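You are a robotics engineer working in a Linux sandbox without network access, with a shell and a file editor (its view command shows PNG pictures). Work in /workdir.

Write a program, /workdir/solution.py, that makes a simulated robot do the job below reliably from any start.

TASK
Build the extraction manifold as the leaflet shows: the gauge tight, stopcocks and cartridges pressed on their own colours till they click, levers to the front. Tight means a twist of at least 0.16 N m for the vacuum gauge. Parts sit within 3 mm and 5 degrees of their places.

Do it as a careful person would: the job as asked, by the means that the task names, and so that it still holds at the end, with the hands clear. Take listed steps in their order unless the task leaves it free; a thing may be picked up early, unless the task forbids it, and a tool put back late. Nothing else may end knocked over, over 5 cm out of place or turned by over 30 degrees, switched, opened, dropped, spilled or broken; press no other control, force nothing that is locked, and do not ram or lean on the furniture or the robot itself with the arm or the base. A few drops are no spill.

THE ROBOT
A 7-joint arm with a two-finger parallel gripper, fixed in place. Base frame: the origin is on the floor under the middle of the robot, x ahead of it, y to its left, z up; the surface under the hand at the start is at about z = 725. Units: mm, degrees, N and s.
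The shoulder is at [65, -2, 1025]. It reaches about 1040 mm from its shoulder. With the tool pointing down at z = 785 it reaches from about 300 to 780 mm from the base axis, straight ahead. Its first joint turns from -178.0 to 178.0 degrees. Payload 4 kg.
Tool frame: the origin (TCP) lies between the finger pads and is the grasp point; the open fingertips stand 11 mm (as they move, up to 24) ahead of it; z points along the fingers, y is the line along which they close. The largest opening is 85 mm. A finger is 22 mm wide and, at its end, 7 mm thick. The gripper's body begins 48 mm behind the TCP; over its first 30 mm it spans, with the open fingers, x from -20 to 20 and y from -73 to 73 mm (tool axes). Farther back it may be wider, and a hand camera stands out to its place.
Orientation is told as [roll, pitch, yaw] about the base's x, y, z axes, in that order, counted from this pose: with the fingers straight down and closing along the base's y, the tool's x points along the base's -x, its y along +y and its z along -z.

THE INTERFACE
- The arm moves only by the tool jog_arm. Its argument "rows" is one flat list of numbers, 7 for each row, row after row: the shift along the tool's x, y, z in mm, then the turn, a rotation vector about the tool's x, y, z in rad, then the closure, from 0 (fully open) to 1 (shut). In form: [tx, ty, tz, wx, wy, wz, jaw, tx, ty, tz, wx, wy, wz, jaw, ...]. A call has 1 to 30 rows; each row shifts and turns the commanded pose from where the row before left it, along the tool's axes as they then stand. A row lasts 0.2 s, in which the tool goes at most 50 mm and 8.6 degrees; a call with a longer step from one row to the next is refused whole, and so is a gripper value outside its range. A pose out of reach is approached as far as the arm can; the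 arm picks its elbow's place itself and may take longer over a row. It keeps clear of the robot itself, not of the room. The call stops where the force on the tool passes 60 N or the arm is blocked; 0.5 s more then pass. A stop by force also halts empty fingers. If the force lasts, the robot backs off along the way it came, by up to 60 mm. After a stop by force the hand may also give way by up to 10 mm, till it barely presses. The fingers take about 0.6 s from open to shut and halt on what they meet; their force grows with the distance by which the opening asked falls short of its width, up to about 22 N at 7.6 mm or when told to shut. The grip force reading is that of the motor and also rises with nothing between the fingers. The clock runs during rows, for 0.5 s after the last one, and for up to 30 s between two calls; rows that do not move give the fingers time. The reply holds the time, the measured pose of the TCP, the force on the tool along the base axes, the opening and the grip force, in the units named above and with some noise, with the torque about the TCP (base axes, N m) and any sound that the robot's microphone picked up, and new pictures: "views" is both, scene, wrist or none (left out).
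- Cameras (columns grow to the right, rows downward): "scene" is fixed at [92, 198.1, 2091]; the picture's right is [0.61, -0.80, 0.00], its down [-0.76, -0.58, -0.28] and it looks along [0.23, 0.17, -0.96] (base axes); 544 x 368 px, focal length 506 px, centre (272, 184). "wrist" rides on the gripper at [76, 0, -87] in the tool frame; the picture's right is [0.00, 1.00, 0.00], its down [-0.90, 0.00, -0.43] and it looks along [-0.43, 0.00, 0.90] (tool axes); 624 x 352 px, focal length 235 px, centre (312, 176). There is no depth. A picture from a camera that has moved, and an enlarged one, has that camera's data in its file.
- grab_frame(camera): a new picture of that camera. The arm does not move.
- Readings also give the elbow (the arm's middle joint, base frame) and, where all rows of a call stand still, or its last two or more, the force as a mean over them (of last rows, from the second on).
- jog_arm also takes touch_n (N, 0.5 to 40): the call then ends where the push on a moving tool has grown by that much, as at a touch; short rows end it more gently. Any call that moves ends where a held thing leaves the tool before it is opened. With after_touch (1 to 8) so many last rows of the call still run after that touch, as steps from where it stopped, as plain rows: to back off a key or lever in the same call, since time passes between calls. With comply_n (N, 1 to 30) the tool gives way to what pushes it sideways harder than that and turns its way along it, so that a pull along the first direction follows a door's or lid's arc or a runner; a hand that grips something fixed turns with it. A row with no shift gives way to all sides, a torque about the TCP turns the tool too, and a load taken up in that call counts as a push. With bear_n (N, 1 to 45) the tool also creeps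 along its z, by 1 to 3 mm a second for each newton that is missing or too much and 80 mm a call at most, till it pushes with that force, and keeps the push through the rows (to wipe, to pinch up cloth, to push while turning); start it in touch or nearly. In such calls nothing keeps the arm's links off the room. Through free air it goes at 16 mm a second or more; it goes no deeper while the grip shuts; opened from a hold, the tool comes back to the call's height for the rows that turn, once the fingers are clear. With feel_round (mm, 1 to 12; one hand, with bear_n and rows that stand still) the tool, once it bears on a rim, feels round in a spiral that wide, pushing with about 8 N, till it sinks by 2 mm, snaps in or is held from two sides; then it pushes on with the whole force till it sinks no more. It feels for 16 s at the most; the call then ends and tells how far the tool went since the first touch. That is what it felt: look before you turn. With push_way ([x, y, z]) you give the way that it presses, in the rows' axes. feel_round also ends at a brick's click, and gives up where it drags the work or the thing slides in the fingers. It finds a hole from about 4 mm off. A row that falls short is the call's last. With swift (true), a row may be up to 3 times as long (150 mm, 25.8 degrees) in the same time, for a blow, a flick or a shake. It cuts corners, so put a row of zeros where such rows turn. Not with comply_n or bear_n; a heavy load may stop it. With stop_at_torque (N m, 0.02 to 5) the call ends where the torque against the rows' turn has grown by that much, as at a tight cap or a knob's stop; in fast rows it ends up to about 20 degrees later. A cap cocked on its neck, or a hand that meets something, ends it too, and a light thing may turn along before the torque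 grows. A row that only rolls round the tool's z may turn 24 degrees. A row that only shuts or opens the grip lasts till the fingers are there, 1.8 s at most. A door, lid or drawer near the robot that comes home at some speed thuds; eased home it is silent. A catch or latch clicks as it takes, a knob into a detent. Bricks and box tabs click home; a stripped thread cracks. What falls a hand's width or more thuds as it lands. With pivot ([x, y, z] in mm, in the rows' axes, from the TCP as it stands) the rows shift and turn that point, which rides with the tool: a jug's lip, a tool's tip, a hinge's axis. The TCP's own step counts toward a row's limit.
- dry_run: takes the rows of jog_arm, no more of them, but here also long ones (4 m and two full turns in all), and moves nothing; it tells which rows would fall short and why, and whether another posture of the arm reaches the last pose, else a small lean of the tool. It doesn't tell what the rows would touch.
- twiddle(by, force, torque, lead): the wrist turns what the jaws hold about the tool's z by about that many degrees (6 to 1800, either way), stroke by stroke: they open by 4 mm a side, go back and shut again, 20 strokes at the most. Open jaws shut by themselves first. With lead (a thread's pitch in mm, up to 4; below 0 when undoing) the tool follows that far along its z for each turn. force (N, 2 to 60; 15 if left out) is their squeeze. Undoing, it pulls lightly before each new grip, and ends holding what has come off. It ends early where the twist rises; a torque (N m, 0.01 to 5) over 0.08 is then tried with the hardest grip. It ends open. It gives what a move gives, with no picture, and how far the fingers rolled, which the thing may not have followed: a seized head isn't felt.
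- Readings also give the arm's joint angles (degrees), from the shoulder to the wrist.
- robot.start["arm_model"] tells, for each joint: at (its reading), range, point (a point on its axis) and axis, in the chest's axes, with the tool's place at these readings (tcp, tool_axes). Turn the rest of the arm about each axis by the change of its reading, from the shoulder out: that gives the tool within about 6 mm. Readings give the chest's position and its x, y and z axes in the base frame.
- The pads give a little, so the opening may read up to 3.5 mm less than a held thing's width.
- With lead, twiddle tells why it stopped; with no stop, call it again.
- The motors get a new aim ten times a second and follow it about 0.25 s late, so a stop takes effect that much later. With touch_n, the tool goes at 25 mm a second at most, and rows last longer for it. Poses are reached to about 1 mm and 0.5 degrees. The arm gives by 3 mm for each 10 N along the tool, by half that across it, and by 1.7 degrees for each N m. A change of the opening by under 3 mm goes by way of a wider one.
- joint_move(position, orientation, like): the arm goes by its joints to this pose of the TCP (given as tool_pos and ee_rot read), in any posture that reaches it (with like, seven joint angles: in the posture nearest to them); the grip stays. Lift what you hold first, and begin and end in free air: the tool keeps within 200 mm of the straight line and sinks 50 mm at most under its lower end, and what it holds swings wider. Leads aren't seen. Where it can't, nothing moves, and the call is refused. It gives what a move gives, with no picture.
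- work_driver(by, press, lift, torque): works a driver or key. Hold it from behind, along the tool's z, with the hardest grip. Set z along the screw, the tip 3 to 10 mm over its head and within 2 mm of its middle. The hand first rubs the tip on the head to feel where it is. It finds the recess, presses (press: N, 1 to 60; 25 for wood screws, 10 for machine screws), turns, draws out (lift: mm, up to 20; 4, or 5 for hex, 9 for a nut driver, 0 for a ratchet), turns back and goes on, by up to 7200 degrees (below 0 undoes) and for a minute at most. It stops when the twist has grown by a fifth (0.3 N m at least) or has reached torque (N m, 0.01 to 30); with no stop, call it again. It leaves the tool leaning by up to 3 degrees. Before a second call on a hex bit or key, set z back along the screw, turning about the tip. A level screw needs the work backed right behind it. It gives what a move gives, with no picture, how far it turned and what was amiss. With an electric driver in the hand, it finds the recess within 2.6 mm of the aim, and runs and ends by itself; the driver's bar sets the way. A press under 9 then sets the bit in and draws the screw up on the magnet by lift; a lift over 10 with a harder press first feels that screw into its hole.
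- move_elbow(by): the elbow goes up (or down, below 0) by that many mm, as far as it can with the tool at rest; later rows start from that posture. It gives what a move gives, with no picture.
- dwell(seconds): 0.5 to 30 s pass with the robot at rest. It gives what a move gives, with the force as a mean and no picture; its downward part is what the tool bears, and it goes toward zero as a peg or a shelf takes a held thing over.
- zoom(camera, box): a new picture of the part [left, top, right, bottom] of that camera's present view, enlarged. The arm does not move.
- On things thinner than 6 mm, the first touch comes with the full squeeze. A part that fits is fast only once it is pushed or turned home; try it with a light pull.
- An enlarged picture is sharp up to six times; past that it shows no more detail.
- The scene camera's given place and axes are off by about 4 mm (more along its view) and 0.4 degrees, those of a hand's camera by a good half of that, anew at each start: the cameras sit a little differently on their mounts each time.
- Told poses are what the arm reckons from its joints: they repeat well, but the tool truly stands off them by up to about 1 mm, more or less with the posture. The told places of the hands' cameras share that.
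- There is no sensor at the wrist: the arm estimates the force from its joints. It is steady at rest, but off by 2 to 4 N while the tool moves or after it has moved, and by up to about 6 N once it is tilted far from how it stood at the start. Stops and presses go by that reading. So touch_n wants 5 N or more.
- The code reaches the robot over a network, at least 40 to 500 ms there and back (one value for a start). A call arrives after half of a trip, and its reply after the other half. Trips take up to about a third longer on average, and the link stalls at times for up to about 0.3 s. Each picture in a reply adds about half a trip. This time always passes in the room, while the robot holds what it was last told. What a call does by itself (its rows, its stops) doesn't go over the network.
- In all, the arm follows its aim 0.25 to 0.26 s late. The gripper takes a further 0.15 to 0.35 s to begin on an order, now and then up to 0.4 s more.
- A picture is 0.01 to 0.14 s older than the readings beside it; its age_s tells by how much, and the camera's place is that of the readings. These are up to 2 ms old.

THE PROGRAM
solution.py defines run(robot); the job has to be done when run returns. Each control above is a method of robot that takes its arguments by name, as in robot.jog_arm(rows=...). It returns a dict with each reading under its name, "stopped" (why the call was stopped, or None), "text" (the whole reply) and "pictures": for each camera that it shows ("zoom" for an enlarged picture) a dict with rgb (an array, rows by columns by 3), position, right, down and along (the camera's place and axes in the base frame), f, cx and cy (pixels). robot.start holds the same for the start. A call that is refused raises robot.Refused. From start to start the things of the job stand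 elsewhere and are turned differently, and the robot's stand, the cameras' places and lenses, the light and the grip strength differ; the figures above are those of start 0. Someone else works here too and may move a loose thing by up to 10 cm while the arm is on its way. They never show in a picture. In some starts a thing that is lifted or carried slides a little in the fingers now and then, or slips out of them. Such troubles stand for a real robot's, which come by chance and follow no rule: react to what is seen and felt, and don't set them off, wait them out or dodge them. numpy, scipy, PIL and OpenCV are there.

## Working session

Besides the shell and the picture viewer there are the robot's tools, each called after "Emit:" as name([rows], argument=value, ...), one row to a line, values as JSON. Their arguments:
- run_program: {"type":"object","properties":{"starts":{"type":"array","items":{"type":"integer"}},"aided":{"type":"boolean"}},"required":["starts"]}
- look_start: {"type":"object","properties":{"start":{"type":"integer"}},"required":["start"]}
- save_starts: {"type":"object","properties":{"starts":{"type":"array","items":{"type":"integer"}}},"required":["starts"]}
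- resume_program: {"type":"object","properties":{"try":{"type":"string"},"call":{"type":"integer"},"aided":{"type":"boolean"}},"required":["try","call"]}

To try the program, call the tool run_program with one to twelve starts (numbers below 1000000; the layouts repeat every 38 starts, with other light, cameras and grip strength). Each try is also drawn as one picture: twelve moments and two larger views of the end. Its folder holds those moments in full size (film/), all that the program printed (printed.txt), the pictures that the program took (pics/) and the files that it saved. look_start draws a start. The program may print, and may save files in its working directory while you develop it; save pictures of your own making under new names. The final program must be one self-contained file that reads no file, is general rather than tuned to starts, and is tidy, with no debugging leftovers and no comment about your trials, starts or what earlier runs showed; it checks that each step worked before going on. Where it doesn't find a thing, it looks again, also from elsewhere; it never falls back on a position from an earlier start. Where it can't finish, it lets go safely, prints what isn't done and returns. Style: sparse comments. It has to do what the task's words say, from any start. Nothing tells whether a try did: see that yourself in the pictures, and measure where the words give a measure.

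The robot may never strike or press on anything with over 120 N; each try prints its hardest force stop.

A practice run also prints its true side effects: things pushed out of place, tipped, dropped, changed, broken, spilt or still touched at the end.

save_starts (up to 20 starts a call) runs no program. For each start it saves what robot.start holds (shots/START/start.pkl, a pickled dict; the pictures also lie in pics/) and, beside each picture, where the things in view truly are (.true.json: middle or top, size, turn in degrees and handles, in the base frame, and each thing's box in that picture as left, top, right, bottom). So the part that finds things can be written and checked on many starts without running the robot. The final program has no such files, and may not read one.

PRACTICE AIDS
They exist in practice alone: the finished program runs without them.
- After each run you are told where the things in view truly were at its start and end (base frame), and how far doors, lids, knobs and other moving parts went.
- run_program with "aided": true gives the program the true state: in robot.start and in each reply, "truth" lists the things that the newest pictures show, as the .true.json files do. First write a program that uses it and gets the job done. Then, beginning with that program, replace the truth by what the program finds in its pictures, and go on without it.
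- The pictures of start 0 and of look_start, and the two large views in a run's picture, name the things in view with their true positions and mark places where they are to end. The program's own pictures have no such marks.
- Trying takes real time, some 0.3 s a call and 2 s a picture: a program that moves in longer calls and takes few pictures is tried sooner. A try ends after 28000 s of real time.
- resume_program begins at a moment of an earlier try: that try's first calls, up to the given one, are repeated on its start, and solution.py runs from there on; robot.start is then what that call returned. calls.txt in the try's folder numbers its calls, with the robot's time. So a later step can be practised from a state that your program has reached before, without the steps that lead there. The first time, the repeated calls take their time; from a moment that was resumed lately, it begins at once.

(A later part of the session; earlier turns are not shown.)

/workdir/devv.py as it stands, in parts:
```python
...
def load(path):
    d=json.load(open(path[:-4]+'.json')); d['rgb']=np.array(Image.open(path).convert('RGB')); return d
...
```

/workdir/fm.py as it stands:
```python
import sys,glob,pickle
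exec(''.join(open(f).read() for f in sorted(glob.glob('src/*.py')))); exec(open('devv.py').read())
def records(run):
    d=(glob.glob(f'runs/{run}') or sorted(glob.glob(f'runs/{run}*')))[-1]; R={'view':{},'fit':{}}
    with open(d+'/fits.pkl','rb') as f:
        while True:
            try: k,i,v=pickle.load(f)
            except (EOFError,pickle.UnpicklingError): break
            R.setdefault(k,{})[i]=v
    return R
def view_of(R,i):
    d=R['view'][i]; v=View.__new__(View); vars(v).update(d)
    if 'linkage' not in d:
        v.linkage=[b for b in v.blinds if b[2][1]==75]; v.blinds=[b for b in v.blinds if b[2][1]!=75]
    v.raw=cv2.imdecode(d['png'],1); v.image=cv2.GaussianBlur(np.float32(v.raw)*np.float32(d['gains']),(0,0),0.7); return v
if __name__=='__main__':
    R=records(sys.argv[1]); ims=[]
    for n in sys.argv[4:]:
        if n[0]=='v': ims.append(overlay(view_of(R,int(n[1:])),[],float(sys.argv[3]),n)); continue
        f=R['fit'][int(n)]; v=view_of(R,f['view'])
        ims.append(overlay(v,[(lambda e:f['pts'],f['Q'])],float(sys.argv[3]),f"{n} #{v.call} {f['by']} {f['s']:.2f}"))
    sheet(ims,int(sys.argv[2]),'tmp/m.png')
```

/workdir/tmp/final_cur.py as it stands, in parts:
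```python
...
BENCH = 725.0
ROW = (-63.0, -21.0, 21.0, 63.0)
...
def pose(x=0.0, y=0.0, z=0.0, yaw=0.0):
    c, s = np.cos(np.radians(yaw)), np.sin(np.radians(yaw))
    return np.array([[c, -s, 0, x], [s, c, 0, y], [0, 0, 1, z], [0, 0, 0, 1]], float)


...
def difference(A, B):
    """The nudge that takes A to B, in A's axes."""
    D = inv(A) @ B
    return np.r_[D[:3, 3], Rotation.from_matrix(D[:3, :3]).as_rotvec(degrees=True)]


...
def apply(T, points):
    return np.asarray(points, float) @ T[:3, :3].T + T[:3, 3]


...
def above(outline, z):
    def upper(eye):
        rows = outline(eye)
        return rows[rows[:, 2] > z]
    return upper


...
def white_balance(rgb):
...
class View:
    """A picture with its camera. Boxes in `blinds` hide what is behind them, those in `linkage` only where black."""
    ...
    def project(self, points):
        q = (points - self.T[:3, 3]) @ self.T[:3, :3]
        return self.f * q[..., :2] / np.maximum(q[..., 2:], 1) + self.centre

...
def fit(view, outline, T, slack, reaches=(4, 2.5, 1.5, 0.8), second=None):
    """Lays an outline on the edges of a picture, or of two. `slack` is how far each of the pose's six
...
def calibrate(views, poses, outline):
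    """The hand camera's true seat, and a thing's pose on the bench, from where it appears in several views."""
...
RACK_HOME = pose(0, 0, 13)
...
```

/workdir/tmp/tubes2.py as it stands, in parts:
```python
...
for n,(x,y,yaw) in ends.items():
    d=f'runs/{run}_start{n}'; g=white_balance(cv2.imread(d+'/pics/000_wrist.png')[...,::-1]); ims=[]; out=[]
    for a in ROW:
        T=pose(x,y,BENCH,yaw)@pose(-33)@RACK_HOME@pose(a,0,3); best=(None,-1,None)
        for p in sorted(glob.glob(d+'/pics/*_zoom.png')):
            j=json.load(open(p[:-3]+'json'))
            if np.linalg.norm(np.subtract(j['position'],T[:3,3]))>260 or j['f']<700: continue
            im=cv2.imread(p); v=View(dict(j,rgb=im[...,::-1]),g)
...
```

View /workdir/tmp/m2.png

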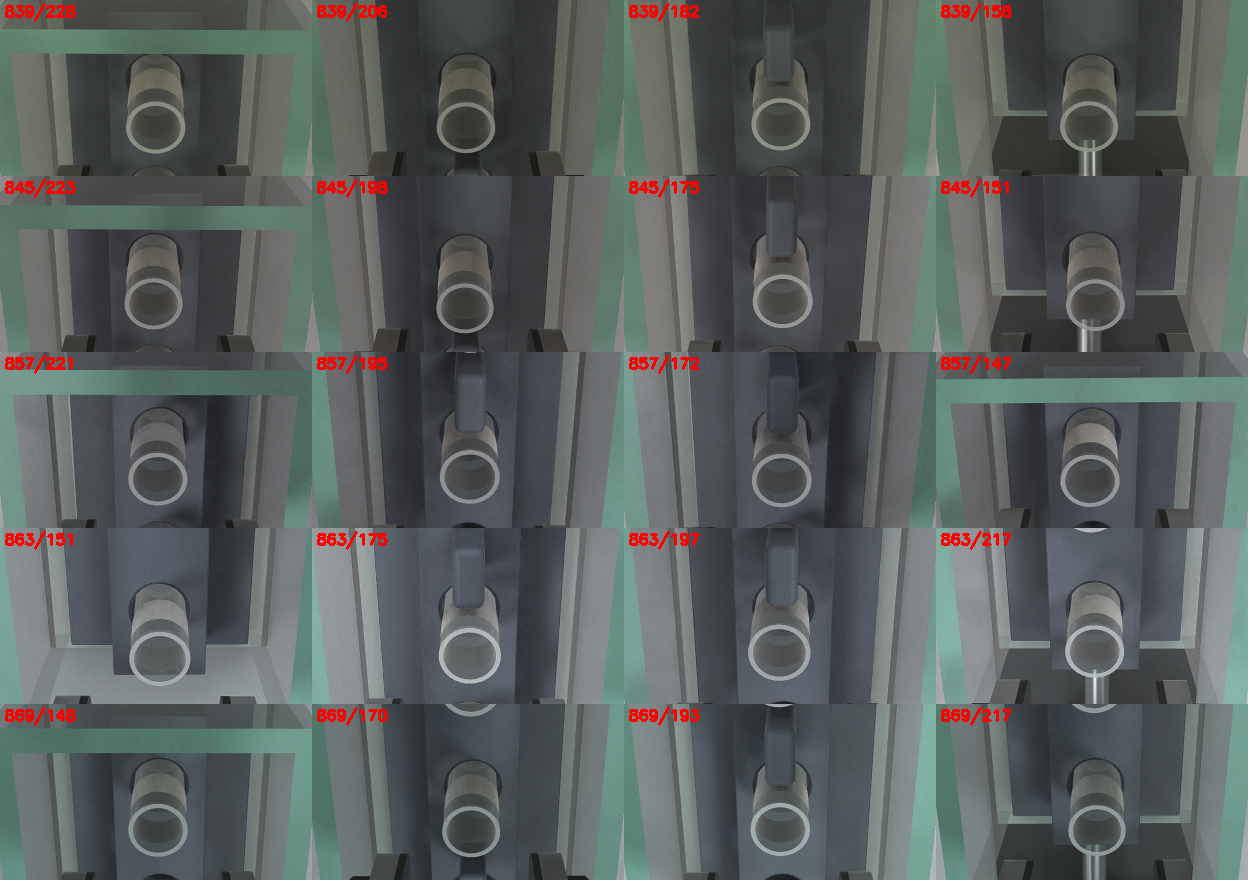

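```bash
cd /workdir && cat > tmp/tubes3.py <<'E'
from off import *
from multiprocessing import Pool
ends={('048',k):v for k,v in {800:(348,455,124),803:(368,447,-21),806:(443,480,42),809:(639,161,-9),812:(316,339,48),815:(609,185,70),818:(337,510,-90),821:(446,532,-23),824:(372.5,423.5,-147),827:(211,370,-35),830:(597,295,-147),833:(286,409,-94)}.items()}
ends.update({('049',k):v for k,v in {839:(480,381,-145.5),842:(518,-43,-3),845:(440,467,-126),848:(252,441,35),851:(232,517,-146),854:(377,442,-124),857:(479,453,-6),860:(509,-47,-13),863:(298,488,-176),866:(456,420,-48),869:(505,391,-114),872:(483,308,4)}.items()})
o=above(tube_outline,40)
def one(item):
    (run,n),(x,y,yaw)=item
    d=f'runs/{run}_start{n}'; g=white_balance(cv2.imread(d+'/pics/000_wrist.png')[...,::-1]); TK=pose(x,y,BENCH,yaw)@pose(-33)
    P=[(p,json.load(open(p[:-3]+'json'))) for p in sorted(glob.glob(d+'/pics/*_zoom.png'))]
    view=lambda p,j: View(dict(j,rgb=cv2.imread(p)[...,::-1]),g)
    views,poses=[],[]
    for p,j in P[:30]:
        if len(views)==3 or np.linalg.norm(np.subtract(j['position'],TK[:3,3]))>340 or any(np.linalg.norm(v.T[:3,3]-j['position'])<20 for v in views): continue
        v=view(p,j); F,s=max((fit(v,tank_outline,TK@pose(a,b),(8,8,4,0,0,3)) for a in (-5,0,5) for b in (-5,0,5)),key=lambda f:f[1])
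        if s>.6: views.append(v); poses.append(F)
    mount,tank,miss=calibrate(views,poses,tank_outline); out=[]
    for a in ROW:
        T=TK@RACK_HOME@pose(a,0,3); best=(None,-1)
        for p,j in P:
            if np.linalg.norm(np.subtract(j['position'],T[:3,3]))>260 or j['f']<700: continue
            v=view(p,j); v.T=v.told@mount
            if np.linalg.norm(v.project(apply(T,(0,0,40)))-v.size/2)>0.12*v.size[0]: continue
            f=max((fit(v,o,T@pose(a,b),(3,3,3,0,0,0),(2.5,1.5,.8)) for a in (-3,0,3) for b in (-3,0,3)),key=lambda f:f[1])
            if f[1]>best[1]: best=f
        out.append((best[1],difference(T,best[0])[:3]))
    return f'{n} views {len(views)} tank err {np.linalg.norm(difference(TK,tank)[:3]):.1f} min share {min(s for s,_ in out):.2f} off {[round(float(np.linalg.norm(e)),1) for _,e in out]} dz {[round(float(e[2]),1) for _,e in out]}'
with Pool(4) as p: print('\n'.join(p.map(one,ends.items())))
E
./py tmp/tubes3.py
```

```text
800 views 1 tank err 1.5 min share 0.75 off [1.6, 3.3, 2.0, 2.6] dz [1.3, 1.7, 1.7, 1.7]
803 views 3 tank err 1.2 min share 0.79 off [1.8, 1.6, 1.8, 1.7] dz [1.7, 1.6, 1.7, 1.6]
806 views 3 tank err 0.6 min share 0.80 off [1.9, 1.9, 2.0, 1.5] dz [1.5, 1.5, 1.4, 1.4]
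809 views 3 tank err 0.5 min share 0.80 off [1.8, 2.0, 2.2, 1.8] dz [1.4, 1.7, 1.7, 1.5]
812 views 3 tank err 1.3 min share 0.84 off [1.5, 1.8, 2.7, 3.0] dz [1.3, 1.6, 1.5, 1.6]
815 views 3 tank err 1.1 min share 0.77 off [1.7, 1.1, 2.2, 2.1] dz [1.4, 1.1, 1.9, 1.6]
818 views 3 tank err 1.2 min share 0.77 off [1.7, 1.8, 1.4, 1.5] dz [1.7, 1.7, 1.4, 1.4]
821 views 3 tank err 0.7 min share 0.76 off [2.1, 1.9, 2.7, 2.8] dz [1.9, 1.5, 2.1, 1.6]
824 views 3 tank err 1.0 min share 0.76 off [1.7, 2.1, 2.0, 1.7] dz [1.2, 1.7, 1.6, 1.1]
827 views 3 tank err 0.8 min share 0.70 off [1.3, 1.7, 1.7, 2.7] dz [1.2, 1.6, 1.6, 1.8]
830 views 3 tank err 2.1 min share 0.84 off [3.3, 2.9, 4.3, 3.9] dz [0.9, 1.1, 1.3, 1.4]
833 views 3 tank err 0.6 min share 0.75 off [2.4, 2.9, 2.8, 2.2] dz [1.6, 1.7, 1.9, 1.5]
839 views 3 tank err 0.1 min share 0.78 off [2.1, 2.1, 2.4, 1.9] dz [1.5, 1.6, 1.6, 1.6]
842 views 3 tank err 1.9 min share 0.80 off [3.9, 3.8, 3.4, 2.3] dz [1.2, 1.4, 1.5, 1.0]
845 views 3 tank err 1.6 min share 0.77 off [1.8, 1.9, 3.0, 2.2] dz [1.3, 1.5, 1.4, 1.2]
848 views 3 tank err 0.1 min share 0.82 off [1.7, 2.2, 2.2, 1.7] dz [1.5, 1.6, 1.7, 1.6]
851 views 3 tank err 1.7 min share 0.81 off [1.8, 2.2, 2.3, 3.2] dz [1.5, 1.6, 1.5, 1.6]
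854 views 3 tank err 2.3 min share 0.79 off [3.7, 3.6, 3.5, 3.3] dz [1.8, 2.1, 2.3, 1.9]
857 views 3 tank err 0.5 min share 0.81 off [2.3, 2.6, 2.3, 2.0] dz [1.4, 1.8, 2.0, 1.5]
860 views 3 tank err 1.1 min share 0.81 off [2.0, 2.0, 1.9, 1.9] dz [1.6, 1.4, 1.6, 1.6]
863 views 3 tank err 0.4 min share 0.81 off [2.2, 2.1, 2.7, 2.5] dz [1.5, 1.8, 1.8, 1.6]
866 views 3 tank err 0.7 min share 0.73 off [1.8, 1.8, 1.6, 2.2] dz [1.3, 1.4, 1.6, 1.6]
869 views 3 tank err 0.9 min share 0.79 off [2.1, 2.5, 2.1, 2.2] dz [1.4, 1.9, 1.8, 1.5]
872 views 3 tank err 0.7 min share 0.81 off [2.2, 2.9, 2.0, 1.9] dz [1.3, 1.7, 1.5, 1.5]
```

```bash
cd /workdir && sed -e 's/T=TK@RACK_HOME@pose(a,0,3)/T=tank@RACK_HOME@pose(a,0,3)/' -e 's/off {\[round(float(np.linalg.norm(e)),1)/level off {[round(float(np.linalg.norm(e[:2])),1)/' tmp/tubes3.py > tmp/tubes4.py && ./py tmp/tubes4.py | cut -d' ' -f1,9-; cat tmp/chk.py; ./py tmp/chk.py 047 | cut -c1-260 | head -14
```

```text
800 0.74 level off [1.7, 3.1, 2.5, 3.2] dz [1.3, 1.7, 1.7, 1.7]
803 0.79 level off [1.1, 1.1, 0.4, 1.0] dz [1.7, 1.6, 1.6, 1.6]
806 0.80 level off [0.5, 0.9, 0.8, 0.6] dz [1.4, 1.5, 1.4, 1.3]
809 0.83 level off [1.1, 1.0, 0.9, 0.5] dz [1.4, 1.7, 1.7, 1.5]
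812 0.84 level off [0.4, 0.9, 2.0, 1.8] dz [1.2, 1.6, 1.5, 1.6]
815 0.77 level off [0.9, 0.9, 1.1, 1.7] dz [1.4, 1.0, 1.8, 1.6]
818 0.79 level off [1.7, 1.6, 1.4, 0.8] dz [1.7, 1.7, 1.4, 1.4]
821 0.76 level off [0.4, 1.4, 1.6, 1.7] dz [1.9, 1.5, 2.1, 1.6]
824 0.76 level off [0.3, 0.2, 0.4, 0.4] dz [1.2, 1.7, 1.7, 1.1]
827 0.70 level off [1.2, 0.6, 1.0, 2.4] dz [1.3, 1.6, 1.5, 1.7]
830 0.84 level off [1.7, 0.7, 1.9, 1.2] dz [0.9, 1.1, 1.3, 1.4]
833 0.75 level off [0.8, 1.8, 2.0, 1.5] dz [1.6, 1.7, 1.9, 1.6]
839 0.78 level off [1.3, 1.3, 1.8, 0.9] dz [1.5, 1.6, 1.6, 1.6]
842 0.80 level off [2.4, 2.4, 2.3, 2.0] dz [1.2, 1.4, 1.5, 1.0]
845 0.77 level off [1.5, 0.6, 1.7, 0.7] dz [1.3, 1.5, 1.3, 1.2]
848 0.82 level off [0.5, 1.3, 1.3, 0.5] dz [1.5, 1.6, 1.7, 1.6]
851 0.81 level off [1.0, 0.9, 1.0, 1.0] dz [1.5, 1.7, 1.5, 1.6]
854 0.79 level off [1.0, 0.7, 0.8, 0.4] dz [1.8, 2.0, 2.3, 1.9]
857 0.81 level off [0.8, 1.4, 0.9, 1.4] dz [1.4, 1.8, 2.0, 1.5]
860 0.81 level off [1.0, 1.6, 1.3, 1.4] dz [1.6, 1.4, 1.6, 1.6]
863 0.81 level off [1.6, 1.3, 2.5, 2.2] dz [1.5, 1.8, 1.8, 1.6]
866 0.73 level off [1.2, 1.1, 1.1, 1.3] dz [1.3, 1.4, 1.6, 1.5]
869 0.79 level off [1.5, 2.0, 1.6, 1.7] dz [1.4, 1.9, 1.8, 1.6]
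872 0.80 level off [1.3, 2.1, 1.5, 1.2] dz [1.4, 1.7, 1.5, 1.5]
from off import *
import re
for d in sorted(glob.glob(f'runs/{sys.argv[1]}_*')):
    R=records(d[5:]); L=open(d+'/log.txt').read()
    last={}
    call=int(re.search(r'=== red stopcock at call (\d+)',L).group(1)) if '=== red stopcock' in L else 1e9
    for i,v in sorted(R['view'].items()):
        t=v['truth'] or []
        tb=[x for x in t if x['name']=='collection tube']; rk=[x for x in t if x['name'].endswith('rack')]; tk=[x for x in t if x['name'].endswith('tank')]
        if len(tb)==4 and rk and tk and v['call']<call: last=dict(tb=tb,rk=rk[0],tk=tk[0],call=v['call'])
    T=pose(*last['tk']['centre'][:2],BENCH,last['tk']['yaw'])@pose(-33)
    P=np.array(sorted(apply(inv(T),x['centre']).round(1).tolist() for x in last['tb'])); P[:,0]-=ROW
    tw=[float(x) for x in re.findall(r'twists<fit_gauge.* M(\S+)',L)][-8:]
    print(d[5:],'tubes off',np.hypot(P[:,0],P[:,1]).round(1),'z',P[:,2],'tilt',[x['tilt'] for x in last['tb']],'rack',apply(inv(T),last['rk']['centre']).round(1),'twist',(np.array(tw[4:])-np.mean(tw[:4])).round(2))
    for l in L.split('\n'):
        if l.startswith('!!!') or 'SLID' in l: print('    ',l[:150])
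047_start685 tubes off [1.7 0.9 0.9 1.6] z [50. 50. 50. 50.] tilt [0, 0, 0, 0] rack [-0.2 -1.3 48. ] twist [0.24 0.14 0.4  0.52]
     HOLD tube 1 SLID [-0.2 0.1 -1.8 0. 0.7 0. ] tilt 0.9 err [-0.3 0.8 -0.1] yaw 179.9 true tilt 1
     HOLD yellow cartridge SLID [0.1 0.3 -1.3 0. -0.4 0. ] tilt 0.1 err [0.5 0.3 1. ] yaw -0.5 true tilt 1
047_start686 tubes off [1.6 1.8 2.  1.2] z [50. 50. 50. 50.] tilt [0, 0, 0, 0] rack [ 0.8 -1.2 48. ] twist [0.44 0.43 0.2  0.42]
047_start688 tubes off [2.  2.5 1.5 1.9] z [50. 50. 50. 50.] tilt [0, 0, 0, 0] rack [-1.7 -1.  48. ] twist [0.33 0.43 0.28 0.44]
047_start689 tubes off [1.7 1.6 0.7 1.3] z [50. 50. 50. 50.] tilt [0, 0, 0, 0] rack [ 0.3  1.4 48. ] twist [0.17 0.16 0.21 0.36]
047_start691 tubes off [1.  0.7 0.4 0.4] z [50. 50. 50. 50.] tilt [0, 0, 0, 0] rack [-0.2  0.6 48. ] twist [0.09 0.19 0.18 0.43]
047_start692 tubes off [0.9 1.4 1.3 0.7] z [50. 50. 50. 50.] tilt [0, 0, 0, 0] rack [-0.2 -1.  48. ] twist [0.42 0.79 0.75 0.6 ]
     HOLD rack SLID [0.1 0.3 2.7 0. -0.3 0. ] tilt 0.3 err [-0.6 0.5 0.7] yaw 0.2 true tilt 0
     !!! lid ('it is out of reach',) choose<pick<fetch<fit_lid TRUTH [([271.0, 800.0, 739.0], -11.0, 0, [725.0, 753.0])]
     !!! lid ('it is out of reach',) choose<pick<fetch<fit_lid TRUTH [([269.0, 768.0, 739.0], 7.0, 0, [725.0, 753.0])]
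     !!! lid ('it is out of reach',) choose<pick<fetch<fit_lid TRUTH [([276.0, 737.0, 739.0], 25.0, 0, [725.0, 753.0])]
047_start694 tubes off [0.5 1.4 1.7 1.1] z [50. 50. 50. 50.] tilt [0, 0, 0, 0] rack [-0.2 -0.5 48. ] twist [0.24 0.18 0.14 0.39]
047_start695 tubes off [1.3 1.9 2.1 1.9] z [50. 50. 50. 50.] tilt [0, 0, 0, 0] rack [ 0.8 -1.1 48. ] twist [0.3  0.06 0.34 0.32]
```

Emit:
run_program(starts=[874,875,878,881,884,887,890,893,896,899,902,905])

```text
start 874: the program ran to its end; ended at 723 s after 428 calls; force stops 0; side effects: none; picture: runs/050_start874/film.png
truly, at the start (base frame, mm): vacuum tank middle [474.0, 373.0, 771.0], turned 52.0 degrees; grey tube rack middle [146.0, 539.0, 760.0], turned -37.0 degrees; collection tube middle [202.0, 745.0, 763.0], turned -38.0 degrees; collection tube middle [235.0, 719.0, 763.0], turned -38.0 degrees; collection tube middle [268.0, 693.0, 763.0], turned -38.0 degrees; collection tube middle [301.0, 666.0, 763.0], turned -38.0 degrees; manifold lid middle [427.0, 583.0, 739.0], turned -5.0 degrees; red stopcock middle [548.0, 126.0, 762.0], turned -25.0 degrees; red cartridge middle [549.0, 194.0, 763.0], turned -40.0 degrees; yellow stopcock middle [482.0, 182.0, 762.0], turned -60.0 degrees; yellow cartridge middle [613.0, 140.0, 763.0], turned -40.0 degrees; green stopcock middle [581.0, 99.0, 762.0], turned -10.0 degrees; green cartridge middle [517.0, 221.0, 763.0], turned -40.0 degrees; blue stopcock middle [514.0, 154.0, 762.0], turned -50.0 degrees; blue cartridge middle [581.0, 167.0, 763.0], turned -40.0 degrees; vacuum gauge middle [600.0, 222.0, 760.0], turned -40.0 degrees
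truly, at the end (base frame, mm): vacuum tank middle [474.0, 373.0, 771.0], turned 52.0 degrees; grey tube rack middle [455.0, 347.0, 773.0], turned -128.0 degrees; manifold lid middle [454.0, 346.0, 826.0], turned 52.0 degrees; red stopcock middle [419.0, 294.0, 849.0], turned 52.0 degrees; red cartridge middle [416.0, 297.0, 893.0], turned -13.0 degrees; yellow stopcock middle [445.0, 327.0, 849.0], turned 51.0 degrees; yellow cartridge middle [441.0, 330.0, 893.0], turned -14.0 degrees; green stopcock middle [471.0, 360.0, 849.0], turned 52.0 degrees; green cartridge middle [467.0, 363.0, 893.0], turned -38.0 degrees; blue stopcock middle [497.0, 393.0, 849.0], turned 53.0 degrees; blue cartridge middle [493.0, 396.0, 893.0], turned -14.0 degrees; vacuum gauge middle [543.0, 462.0, 774.0], turned 64.0 degrees; white fittings stand middle [568.0, 183.0, 739.0], turned -40.0 degrees; leaflet middle [641.0, 711.0, 858.0], turned -46.0 degrees
The manifold is built.

start 875: the program ran to its end; ended at 851 s after 445 calls; force stops 0; side effects: none; picture: runs/050_start875/film.png
truly, at the start (base frame, mm): vacuum tank middle [318.0, 547.0, 771.0], turned 134.0 degrees; grey tube rack middle [197.0, 361.0, 760.0], turned 147.0 degrees; collection tube middle [77.0, 624.0, 763.0], turned -48.0 degrees; collection tube middle [106.0, 593.0, 763.0], turned -48.0 degrees; collection tube middle [134.0, 562.0, 763.0], turned -48.0 degrees; collection tube middle [162.0, 531.0, 763.0], turned -48.0 degrees; manifold lid middle [193.0, 777.0, 739.0], turned 64.0 degrees; red stopcock middle [494.0, 120.0, 762.0], turned -22.0 degrees; red cartridge middle [491.0, 188.0, 763.0], turned -37.0 degrees; yellow stopcock middle [425.0, 172.0, 762.0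], turned -57.0 degrees; yellow cartridge middle [558.0, 138.0, 763.0], turned -37.0 degrees; green stopcock middle [529.0, 95.0, 762.0], turned -7.0 degrees; green cartridge middle [458.0, 213.0, 763.0], turned -37.0 degrees; blue stopcock middle [459.0, 146.0, 762.0], turned -47.0 degrees; blue cartridge middle [525.0, 163.0, 763.0], turned -37.0 degrees; vacuum gauge middle [541.0, 219.0, 760.0], turned -37.0 degrees
truly, at the end (base frame, mm): vacuum tank middle [318.0, 547.0, 771.0], turned 134.0 degrees; grey tube rack middle [340.0, 523.0, 773.0], turned 134.0 degrees; manifold lid middle [341.0, 524.0, 826.0], turned 134.0 degrees; red stopcock middle [388.0, 481.0, 849.0], turned 133.0 degrees; red cartridge middle [384.0, 478.0, 893.0], turned -20.0 degrees; yellow stopcock middle [359.0, 512.0, 849.0], turned 134.0 degrees; yellow cartridge middle [355.0, 508.0, 893.0], turned 19.0 degrees; green stopcock middle [330.0, 542.0, 849.0], turned 134.0 degrees; green cartridge middle [326.0, 539.0, 893.0], turned -20.0 degrees; blue stopcock middle [301.0, 572.0, 849.0], turned 134.0 degrees; blue cartridge middle [297.0, 569.0, 893.0], turned 18.0 degrees; vacuum gauge middle [240.0, 628.0, 774.0], turned 94.0 degrees; white tube stand middle [120.0, 578.0, 738.0], turned -47.0 degrees; leaflet middle [536.0, 657.0, 858.0], turned -58.0 degrees
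The manifold is built.

start 878: the program ran to its end; ended at 704 s after 436 calls; force stops 0; side effects: none; picture: runs/050_start878/film.png
truly, at the start (base frame, mm): vacuum tank middle [362.0, 492.0, 771.0], turned -170.0 degrees; grey tube rack middle [-4.0, 659.0, 760.0], turned -51.0 degrees; collection tube middle [87.0, 736.0, 763.0], turned -54.0 degrees; collection tube middle [112.0, 702.0, 763.0], turned -54.0 degrees; collection tube middle [136.0, 667.0, 763.0], turned -54.0 degrees; collection tube middle [160.0, 633.0, 763.0], turned -54.0 degrees; manifold lid middle [269.0, 796.0, 739.0], turned -73.0 degrees; red stopcock middle [556.0, 264.0, 762.0], turned -26.0 degrees; red cartridge middle [559.0, 332.0, 763.0], turned -41.0 degrees; yellow stopcock middle [491.0, 322.0, 762.0], turned -61.0 degrees; yellow cartridge middle [621.0, 277.0, 763.0], turned -41.0 degrees; green stopcock middle [589.0, 236.0, 762.0], turned -11.0 degrees; green cartridge middle [527.0, 360.0, 763.0], turned -41.0 degrees; blue stopcock middle [523.0, 293.0, 762.0], turned -51.0 degrees; blue cartridge middle [590.0, 304.0, 763.0], turned -41.0 degrees; vacuum gauge middle [610.0, 359.0, 760.0], turned -41.0 degrees
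truly, at the end (base frame, mm): vacuum tank middle [362.0, 492.0, 771.0], turned -170.0 degrees; grey tube rack middle [396.0, 498.0, 773.0], turned -170.0 degrees; manifold lid middle [395.0, 498.0, 826.0], turned -170.0 degrees; red stopcock middle [456.0, 514.0, 849.0], turned -170.0 degrees; red cartridge middle [457.0, 510.0, 893.0], turned -13.0 degrees; yellow stopcock middle [415.0, 507.0, 849.0], turned -169.0 degrees; yellow cartridge middle [416.0, 502.0, 893.0], turned -12.0 degrees; green stopcock middle [374.0, 499.0, 849.0], turned -170.0 degrees; green cartridge middle [375.0, 495.0, 893.0], turned -12.0 degrees; blue stopcock middle [332.0, 492.0, 849.0], turned -170.0 degrees; blue cartridge middle [333.0, 487.0, 893.0], turned -13.0 degrees; vacuum gauge middle [251.0, 471.0, 774.0], turned 88.0 degrees; white tube stand middle [124.0, 685.0, 738.0], turned -54.0 degrees; white fittings stand middle [577.0, 321.0, 739.0], turned -42.0 degrees; leaflet middle [666.0, 623.0, 858.0], turned -39.0 degrees
The manifold is built.

start 881: the program ran to its end; ended at 828 s after 425 calls; force stops 0; side effects: none; picture: runs/050_start881/film.png
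truly, at the start (base frame, mm): vacuum tank middle [414.0, 436.0, 771.0], turned -82.0 degrees; grey tube rack middle [100.0, 491.0, 760.0], turned -36.0 degrees; collection tube middle [112.0, 605.0, 763.0], turned -46.0 degrees; collection tube middle [141.0, 575.0, 763.0], turned -46.0 degrees; collection tube middle [171.0, 545.0, 763.0], turned -46.0 degrees; collection tube middle [200.0, 515.0, 763.0], turned -46.0 degrees; manifold lid middle [281.0, 716.0, 739.0], turned -129.0 degrees; red stopcock middle [573.0, 160.0, 762.0], turned -10.0 degrees; red cartridge middle [556.0, 226.0, 763.0], turned -25.0 degrees; yellow stopcock middle [495.0, 196.0, 762.0], turned -45.0 degrees; yellow cartridge middle [633.0, 190.0, 763.0], turned -25.0 degrees; green stopcock middle [613.0, 142.0, 762.0], turned 5.0 degrees; green cartridge middle [518.0, 243.0, 763.0], turned -25.0 degrees; blue stopcock middle [533.0, 178.0, 762.0], turned -35.0 degrees; blue cartridge middle [594.0, 208.0, 763.0], turned -25.0 degrees; vacuum gauge middle [598.0, 266.0, 760.0], turned -25.0 degrees
truly, at the end (base frame, mm): vacuum tank middle [414.0, 436.0, 771.0], turned -82.0 degrees; grey tube rack middle [410.0, 470.0, 773.0], turned -82.0 degrees; manifold lid middle [409.0, 470.0, 826.0], turned -82.0 degrees; red stopcock middle [396.0, 531.0, 849.0], turned -82.0 degrees; red cartridge middle [400.0, 532.0, 893.0], turned 8.0 degrees; yellow stopcock middle [401.0, 490.0, 849.0], turned -82.0 degrees; yellow cartridge middle [406.0, 490.0, 893.0], turned 8.0 degrees; green stopcock middle [407.0, 448.0, 849.0], turned -82.0 degrees; green cartridge middle [412.0, 449.0, 893.0], turned 8.0 degrees; blue stopcock middle [413.0, 407.0, 849.0], turned -82.0 degrees; blue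 cartridge middle [418.0, 407.0, 893.0], turned 8.0 degrees; vacuum gauge middle [429.0, 324.0, 774.0], turned 61.0 degrees; white fittings stand middle [577.0, 220.0, 739.0], turned -25.0 degrees; leaflet middle [698.0, 577.0, 858.0], turned -53.0 degrees; white tube stand middle [156.0, 560.0, 738.0], turned -45.0 degrees
The manifold is built.

start 884: the program ran to its end; ended at 806 s after 441 calls; force stops 0; side effects: none; picture: runs/050_start884/film.png
truly, at the start (base frame, mm): vacuum tank middle [340.0, 320.0, 771.0], turned 96.0 degrees; grey tube rack middle [43.0, 484.0, 760.0], turned 155.0 degrees; collection tube middle [154.0, 573.0, 763.0], turned -61.0 degrees; collection tube middle [175.0, 537.0, 763.0], turned -61.0 degrees; collection tube middle [195.0, 500.0, 763.0], turned -61.0 degrees; collection tube middle [216.0, 464.0, 763.0], turned -61.0 degrees; manifold lid middle [271.0, 692.0, 739.0], turned -30.0 degrees; red stopcock middle [606.0, 193.0, 762.0], turned -23.0 degrees; red cartridge middle [605.0, 261.0, 763.0], turned -38.0 degrees; yellow stopcock middle [538.0, 247.0, 762.0], turned -58.0 degrees; yellow cartridge middle [671.0, 209.0, 763.0], turned -38.0 degrees; green stopcock middle [640.0, 167.0, 762.0], turned -8.0 degrees; green cartridge middle [572.0, 287.0, 763.0], turned -38.0 degrees; blue stopcock middle [572.0, 220.0, 762.0], turned -48.0 degrees; blue cartridge middle [638.0, 235.0, 763.0], turned -38.0 degrees; vacuum gauge middle [655.0, 290.0, 760.0], turned -38.0 degrees
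truly, at the end (base frame, mm): vacuum tank middle [340.0, 320.0, 771.0], turned 96.0 degrees; grey tube rack middle [344.0, 287.0, 773.0], turned 96.0 degrees; manifold lid middle [343.0, 287.0, 826.0], turned 96.0 degrees; red stopcock middle [355.0, 225.0, 849.0], turned 96.0 degrees; red cartridge middle [350.0, 224.0, 893.0], turned -22.0 degrees; yellow stopcock middle [350.0, 266.0, 849.0], turned 96.0 degrees; yellow cartridge middle [346.0, 266.0, 893.0], turned -19.0 degrees; green stopcock middle [346.0, 308.0, 849.0], turned 96.0 degrees; green cartridge middle [341.0, 308.0, 893.0], turned -21.0 degrees; blue stopcock middle [341.0, 350.0, 849.0], turned 97.0 degrees; blue cartridge middle [336.0, 350.0, 893.0], turned -19.0 degrees; vacuum gauge middle [328.0, 433.0, 774.0], turned 78.0 degrees; white tube stand middle [185.0, 518.0, 738.0], turned -60.0 degrees; white fittings stand middle [624.0, 251.0, 739.0], turned -38.0 degrees; leaflet middle [628.0, 618.0, 858.0], turned -45.0 degrees
The manifold is built.

start 887: the program ran to its end; ended at 763 s after 491 calls; force stops 0; side effects: none; picture: runs/050_start887/film.png
truly, at the start (base frame, mm): vacuum tank middle [231.0, 436.0, 771.0], turned -171.0 degrees; grey tube rack middle [-24.0, 532.0, 760.0], turned -40.0 degrees; collection tube middle [88.0, 691.0, 763.0], turned -65.0 degrees; collection tube middle [106.0, 652.0, 763.0], turned -65.0 degrees; collection tube middle [123.0, 614.0, 763.0], turned -65.0 degrees; collection tube middle [141.0, 576.0, 763.0], turned -65.0 degrees; manifold lid middle [231.0, 829.0, 739.0], turned -146.0 degrees; red stopcock middle [423.0, 261.0, 762.0], turned -56.0 degrees; red cartridge middle [459.0, 319.0, 763.0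], turned -71.0 degrees; yellow stopcock middle [395.0, 343.0, 762.0], turned -91.0 degrees; yellow cartridge middle [486.0, 240.0, 763.0], turned -71.0 degrees; green stopcock middle [438.0, 221.0, 762.0], turned -41.0 degrees; green cartridge middle [445.0, 359.0, 763.0], turned -71.0 degrees; blue stopcock middle [409.0, 303.0, 762.0], turned -81.0 degrees; blue cartridge middle [472.0, 280.0, 763.0], turned -71.0 degrees; vacuum gauge middle [517.0, 317.0, 760.0], turned -71.0 degrees
truly, at the end (base frame, mm): vacuum tank middle [230.0, 436.0, 771.0], turned -172.0 degrees; grey tube rack middle [263.0, 440.0, 773.0], turned 9.0 degrees; manifold lid middle [263.0, 440.0, 826.0], turned -172.0 degrees; red stopcock middle [324.0, 454.0, 849.0], turned -171.0 degrees; red cartridge middle [325.0, 449.0, 893.0], turned -53.0 degrees; yellow stopcock middle [283.0, 448.0, 849.0], turned -171.0 degrees; yellow cartridge middle [283.0, 443.0, 893.0], turned -52.0 degrees; green stopcock middle [241.0, 442.0, 849.0], turned -172.0 degrees; green cartridge middle [242.0, 437.0, 893.0], turned -52.0 degrees; blue stopcock middle [200.0, 436.0, 849.0], turned -172.0 degrees; blue cartridge middle [200.0, 431.0, 893.0], turned -21.0 degrees; vacuum gauge middle [119.0, 420.0, 774.0], turned -18.0 degrees; white tube stand middle [115.0, 633.0, 738.0], turned -66.0 degrees; white fittings stand middle [469.0, 301.0, 739.0], turned -71.0 degrees; leaflet middle [553.0, 641.0, 858.0], turned -34.0 degrees
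The manifold is built.

start 890: the program ran to its end; ended at 681 s after 415 calls; force stops 0; side effects: none; picture: runs/050_start890/film.png
truly, at the start (base frame, mm): vacuum tank middle [310.0, 424.0, 771.0], turned -121.0 degrees; grey tube rack middle [-36.0, 582.0, 760.0], turned -48.0 degrees; collection tube middle [-24.0, 771.0, 763.0], turned -71.0 degrees; collection tube middle [-10.0, 731.0, 763.0], turned -71.0 degrees; collection tube middle [3.0, 692.0, 763.0], turned -71.0 degrees; collection tube middle [17.0, 652.0, 763.0], turned -71.0 degrees; manifold lid middle [176.0, 569.0, 739.0], turned 107.0 degrees; red stopcock middle [427.0, 223.0, 762.0], turned -48.0 degrees; red cartridge middle [454.0, 285.0, 763.0], turned -63.0 degrees; yellow stopcock middle [387.0, 300.0, 762.0], turned -83.0 degrees; yellow cartridge middle [492.0, 210.0, 763.0], turned -63.0 degrees; green stopcock middle [447.0, 185.0, 762.0], turned -33.0 degrees; green cartridge middle [435.0, 323.0, 763.0], turned -63.0 degrees; blue stopcock middle [407.0, 262.0, 762.0], turned -73.0 degrees; blue cartridge middle [473.0, 248.0, 763.0], turned -63.0 degrees; vacuum gauge middle [511.0, 291.0, 760.0], turned -63.0 degrees
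truly, at the end (base frame, mm): vacuum tank middle [309.0, 424.0, 771.0], turned -121.0 degrees; grey tube rack middle [325.0, 452.0, 773.0], turned -121.0 degrees; manifold lid middle [327.0, 452.0, 826.0], turned -121.0 degrees; red stopcock middle [356.0, 509.0, 849.0], turned -121.0 degrees; red cartridge middle [360.0, 506.0, 893.0], turned -31.0 degrees; yellow stopcock middle [334.0, 473.0, 849.0], turned -121.0 degrees; yellow cartridge middle [338.0, 470.0, 893.0], turned -31.0 degrees; green stopcock middle [312.0, 437.0, 849.0], turned -122.0 degrees; green cartridge middle [316.0, 434.0, 893.0], turned -32.0 degrees; blue stopcock middle [290.0, 401.0, 849.0], turned -122.0 degrees; blue cartridge middle [294.0, 399.0, 893.0], turned -32.0 degrees; vacuum gauge middle [251.0, 327.0, 774.0], turned 80.0 degrees; white fittings stand middle [467.0, 268.0, 739.0], turned -63.0 degrees; leaflet middle [398.0, 723.0, 858.0], turned -46.0 degrees
The manifold is built.

start 893: the program ran to its end; ended at 746 s after 457 calls; force stops 0; side effects: none; picture: runs/050_start893/film.png
truly, at the start (base frame, mm): vacuum tank middle [349.0, 537.0, 771.0], turned 175.0 degrees; grey tube rack middle [28.0, 636.0, 760.0], turned -41.0 degrees; collection tube middle [61.0, 763.0, 763.0], turned -51.0 degrees; collection tube middle [88.0, 730.0, 763.0], turned -51.0 degrees; collection tube middle [114.0, 697.0, 763.0], turned -51.0 degrees; collection tube middle [140.0, 665.0, 763.0], turned -51.0 degrees; manifold lid middle [179.0, 859.0, 739.0], turned 0.0 degrees; red stopcock middle [555.0, 223.0, 762.0], turned -37.0 degrees; red cartridge middle [569.0, 290.0, 763.0], turned -52.0 degrees; yellow stopcock middle [501.0, 292.0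, 762.0], turned -72.0 degrees; yellow cartridge middle [621.0, 224.0, 763.0], turned -52.0 degrees; green stopcock middle [581.0, 190.0, 762.0], turned -22.0 degrees; green cartridge middle [544.0, 323.0, 763.0], turned -52.0 degrees; blue stopcock middle [527.0, 258.0, 762.0], turned -62.0 degrees; blue cartridge middle [595.0, 257.0, 763.0], turned -52.0 degrees; vacuum gauge middle [625.0, 307.0, 760.0], turned -52.0 degrees
truly, at the end (base frame, mm): vacuum tank middle [349.0, 537.0, 771.0], turned 175.0 degrees; grey tube rack middle [380.0, 535.0, 773.0], turned -5.0 degrees; manifold lid middle [381.0, 533.0, 826.0], turned 175.0 degrees; red stopcock middle [444.0, 533.0, 849.0], turned 175.0 degrees; red cartridge middle [444.0, 528.0, 893.0], turned -29.0 degrees; yellow stopcock middle [402.0, 536.0, 849.0], turned 175.0 degrees; yellow cartridge middle [402.0, 532.0, 893.0], turned -5.0 degrees; green stopcock middle [360.0, 540.0, 849.0], turned 174.0 degrees; green cartridge middle [360.0, 535.0, 893.0], turned -29.0 degrees; blue stopcock middle [318.0, 544.0, 849.0], turned 175.0 degrees; blue cartridge middle [318.0, 539.0, 893.0], turned -5.0 degrees; vacuum gauge middle [236.0, 546.0, 774.0], turned 89.0 degrees; white tube stand middle [100.0, 713.0, 738.0], turned -51.0 degrees; leaflet middle [624.0, 742.0, 858.0], turned -52.0 degrees; white fittings stand middle [585.0, 276.0, 739.0], turned -52.0 degrees
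The manifold is built.

start 896: the program ran to its end; ended at 742 s after 448 calls; force stops 0; side effects: none; picture: runs/050_start896/film.png
truly, at the start (base frame, mm): vacuum tank middle [344.0, 348.0, 771.0], turned -117.0 degrees; grey tube rack middle [72.0, 467.0, 760.0], turned -30.0 degrees; collection tube middle [144.0, 539.0, 763.0], turned -15.0 degrees; collection tube middle [184.0, 528.0, 763.0], turned -15.0 degrees; collection tube middle [225.0, 517.0, 763.0], turned -15.0 degrees; collection tube middle [266.0, 506.0, 763.0], turned -15.0 degrees; manifold lid middle [400.0, 666.0, 739.0], turned -138.0 degrees; red stopcock middle [563.0, 145.0, 762.0], turned -23.0 degrees; red cartridge middle [561.0, 213.0, 763.0], turned -38.0 degrees; yellow stopcock middle [494.0, 199.0, 762.0], turned -58.0 degrees; yellow cartridge middle [627.0, 161.0, 763.0], turned -38.0 degrees; green stopcock middle [597.0, 119.0, 762.0], turned -8.0 degrees; green cartridge middle [528.0, 239.0, 763.0], turned -38.0 degrees; blue stopcock middle [528.0, 172.0, 762.0], turned -48.0 degrees; blue cartridge middle [594.0, 187.0, 763.0], turned -38.0 degrees; vacuum gauge middle [611.0, 243.0, 760.0], turned -38.0 degrees
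truly, at the end (base frame, mm): vacuum tank middle [344.0, 348.0, 771.0], turned -117.0 degrees; grey tube rack middle [359.0, 377.0, 773.0], turned -117.0 degrees; manifold lid middle [359.0, 377.0, 826.0], turned -117.0 degrees; red stopcock middle [384.0, 435.0, 849.0], turned -117.0 degrees; red cartridge middle [388.0, 433.0, 893.0], turned 1.0 degrees; yellow stopcock middle [365.0, 398.0, 849.0], turned -117.0 degrees; yellow cartridge middle [369.0, 396.0, 893.0], turned 1.0 degrees; green stopcock middle [345.0, 361.0, 849.0], turned -118.0 degrees; green cartridge middle [350.0, 359.0, 893.0], turned -27.0 degrees; blue stopcock middle [326.0, 323.0, 849.0], turned -118.0 degrees; blue cartridge middle [330.0, 322.0, 893.0], turned 1.0 degrees; vacuum gauge middle [292.0, 248.0, 774.0], turned 67.0 degrees; white tube stand middle [205.0, 522.0, 738.0], turned -15.0 degrees; white fittings stand middle [580.0, 203.0, 739.0], turned -38.0 degrees
The manifold is built.

start 899: the program ran to its end; ended at 691 s after 424 calls; force stops 0; side effects: none; picture: runs/050_start899/film.png
truly, at the start (base frame, mm): vacuum tank middle [336.0, 402.0, 771.0], turned 120.0 degrees; grey tube rack middle [76.0, 538.0, 760.0], turned -61.0 degrees; collection tube middle [124.0, 660.0, 763.0], turned -50.0 degrees; collection tube middle [151.0, 628.0, 763.0], turned -50.0 degrees; collection tube middle [178.0, 596.0, 763.0], turned -50.0 degrees; collection tube middle [206.0, 564.0, 763.0], turned -50.0 degrees; manifold lid middle [234.0, 702.0, 739.0], turned 147.0 degrees; red stopcock middle [573.0, 215.0, 762.0], turned -57.0 degrees; red cartridge middle [609.0, 272.0, 763.0], turned -72.0 degrees; yellow stopcock middle [546.0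, 297.0, 762.0], turned -92.0 degrees; yellow cartridge middle [636.0, 192.0, 763.0], turned -72.0 degrees; green stopcock middle [587.0, 174.0, 762.0], turned -42.0 degrees; green cartridge middle [596.0, 312.0, 763.0], turned -72.0 degrees; blue stopcock middle [559.0, 256.0, 762.0], turned -82.0 degrees; blue cartridge middle [622.0, 232.0, 763.0], turned -72.0 degrees; vacuum gauge middle [667.0, 269.0, 760.0], turned -72.0 degrees
truly, at the end (base frame, mm): vacuum tank middle [336.0, 402.0, 771.0], turned 120.0 degrees; manifold lid middle [353.0, 374.0, 826.0], turned 120.0 degrees; red stopcock middle [388.0, 322.0, 849.0], turned 120.0 degrees; red cartridge middle [384.0, 319.0, 893.0], turned -60.0 degrees; yellow stopcock middle [367.0, 358.0, 849.0], turned 120.0 degrees; yellow cartridge middle [363.0, 356.0, 893.0], turned -36.0 degrees; green stopcock middle [346.0, 394.0, 849.0], turned 119.0 degrees; green cartridge middle [342.0, 392.0, 893.0], turned -60.0 degrees; blue stopcock middle [325.0, 431.0, 849.0], turned 120.0 degrees; blue cartridge middle [322.0, 429.0, 893.0], turned -46.0 degrees; vacuum gauge middle [279.0, 500.0, 774.0], turned 87.0 degrees; white tube stand middle [165.0, 612.0, 738.0], turned -50.0 degrees; leaflet middle [510.0, 718.0, 858.0], turned -54.0 degrees; white fittings stand middle [620.0, 253.0, 739.0], turned -72.0 degrees
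The manifold is built.

start 902: the program ran to its end; ended at 667 s after 419 calls; force stops 0; side effects: none; picture: runs/050_start902/film.png
truly, at the start (base frame, mm): vacuum tank middle [394.0, 384.0, 771.0], turned -132.0 degrees; grey tube rack middle [18.0, 527.0, 760.0], turned -48.0 degrees; collection tube middle [55.0, 618.0, 763.0], turned -44.0 degrees; collection tube middle [85.0, 588.0, 763.0], turned -44.0 degrees; collection tube middle [115.0, 559.0, 763.0], turned -44.0 degrees; collection tube middle [146.0, 530.0, 763.0], turned -44.0 degrees; manifold lid middle [236.0, 651.0, 739.0], turned -75.0 degrees; red stopcock middle [500.0, 222.0, 762.0], turned -41.0 degrees; red cartridge middle [519.0, 287.0, 763.0], turned -56.0 degrees; yellow stopcock middle [451.0, 294.0, 762.0], turned -76.0 degrees; yellow cartridge middle [566.0, 218.0, 763.0], turned -56.0 degrees; green stopcock middle [525.0, 187.0, 762.0], turned -26.0 degrees; green cartridge middle [496.0, 322.0, 763.0], turned -56.0 degrees; blue stopcock middle [475.0, 258.0, 762.0], turned -66.0 degrees; blue cartridge middle [543.0, 253.0, 763.0], turned -56.0 degrees; vacuum gauge middle [576.0, 300.0, 760.0], turned -56.0 degrees
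truly, at the end (base frame, mm): vacuum tank middle [393.0, 384.0, 771.0], turned -133.0 degrees; grey tube rack middle [416.0, 409.0, 773.0], turned -133.0 degrees; manifold lid middle [415.0, 408.0, 826.0], turned -133.0 degrees; red stopcock middle [455.0, 457.0, 849.0], turned -133.0 degrees; red cartridge middle [458.0, 454.0, 893.0], turned -42.0 degrees; yellow stopcock middle [426.0, 426.0, 849.0], turned -133.0 degrees; yellow cartridge middle [430.0, 423.0, 893.0], turned -43.0 degrees; green stopcock middle [398.0, 395.0, 849.0], turned -132.0 degrees; green cartridge middle [401.0, 392.0, 893.0], turned -42.0 degrees; blue stopcock middle [369.0, 365.0, 849.0], turned -133.0 degrees; blue cartridge middle [373.0, 361.0, 893.0], turned -43.0 degrees; vacuum gauge middle [317.0, 301.0, 774.0], turned 68.0 degrees; white fittings stand middle [534.0, 272.0, 739.0], turned -56.0 degrees; leaflet middle [569.0, 655.0, 858.0], turned -51.0 degrees; white tube stand middle [101.0, 574.0, 738.0], turned -44.0 degrees
The manifold is built.

start 905: the program ran to its end; ended at 663 s after 422 calls; force stops 0; side effects: none; picture: runs/050_start905/film.png
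truly, at the start (base frame, mm): vacuum tank middle [385.0, 350.0, 771.0], turned -145.0 degrees; grey tube rack middle [137.0, 436.0, 760.0], turned 140.0 degrees; collection tube middle [107.0, 601.0, 763.0], turned -46.0 degrees; collection tube middle [136.0, 571.0, 763.0], turned -46.0 degrees; collection tube middle [165.0, 541.0, 763.0], turned -46.0 degrees; collection tube middle [195.0, 511.0, 763.0], turned -46.0 degrees; manifold lid middle [288.0, 628.0, 739.0], turned 122.0 degrees; red stopcock middle [609.0, 200.0, 762.0], turned -16.0 degrees; red cartridge middle [598.0, 267.0, 763.0], turned -31.0 degrees; yellow stopcock middle [534.0, 244.0, 762.0], turned -51.0 degrees; yellow cartridge middle [671.0, 225.0, 763.0], turned -31.0 degrees; green stopcock middle [646.0, 178.0, 762.0], turned -1.0 degrees; green cartridge middle [562.0, 289.0, 763.0], turned -31.0 degrees; blue stopcock middle [571.0, 222.0, 762.0], turned -41.0 degrees; blue cartridge middle [635.0, 246.0, 763.0], turned -31.0 degrees; vacuum gauge middle [644.0, 303.0, 760.0], turned -31.0 degrees
truly, at the end (base frame, mm): vacuum tank middle [384.0, 350.0, 771.0], turned -146.0 degrees; manifold lid middle [411.0, 368.0, 826.0], turned -146.0 degrees; red stopcock middle [461.0, 407.0, 849.0], turned -146.0 degrees; red cartridge middle [464.0, 403.0, 893.0], turned -26.0 degrees; yellow stopcock middle [426.0, 384.0, 849.0], turned -147.0 degrees; yellow cartridge middle [429.0, 380.0, 893.0], turned 5.0 degrees; green stopcock middle [391.0, 360.0, 849.0], turned -146.0 degrees; green cartridge middle [394.0, 356.0, 893.0], turned -26.0 degrees; blue stopcock middle [357.0, 337.0, 849.0], turned -146.0 degrees; blue cartridge middle [359.0, 333.0, 893.0], turned 5.0 degrees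; vacuum gauge middle [291.0, 287.0, 774.0], turned 70.0 degrees; white fittings stand middle [618.0, 260.0, 739.0], turned -31.0 degrees; white tube stand middle [151.0, 556.0, 738.0], turned -46.0 degrees
The manifold is built.
```

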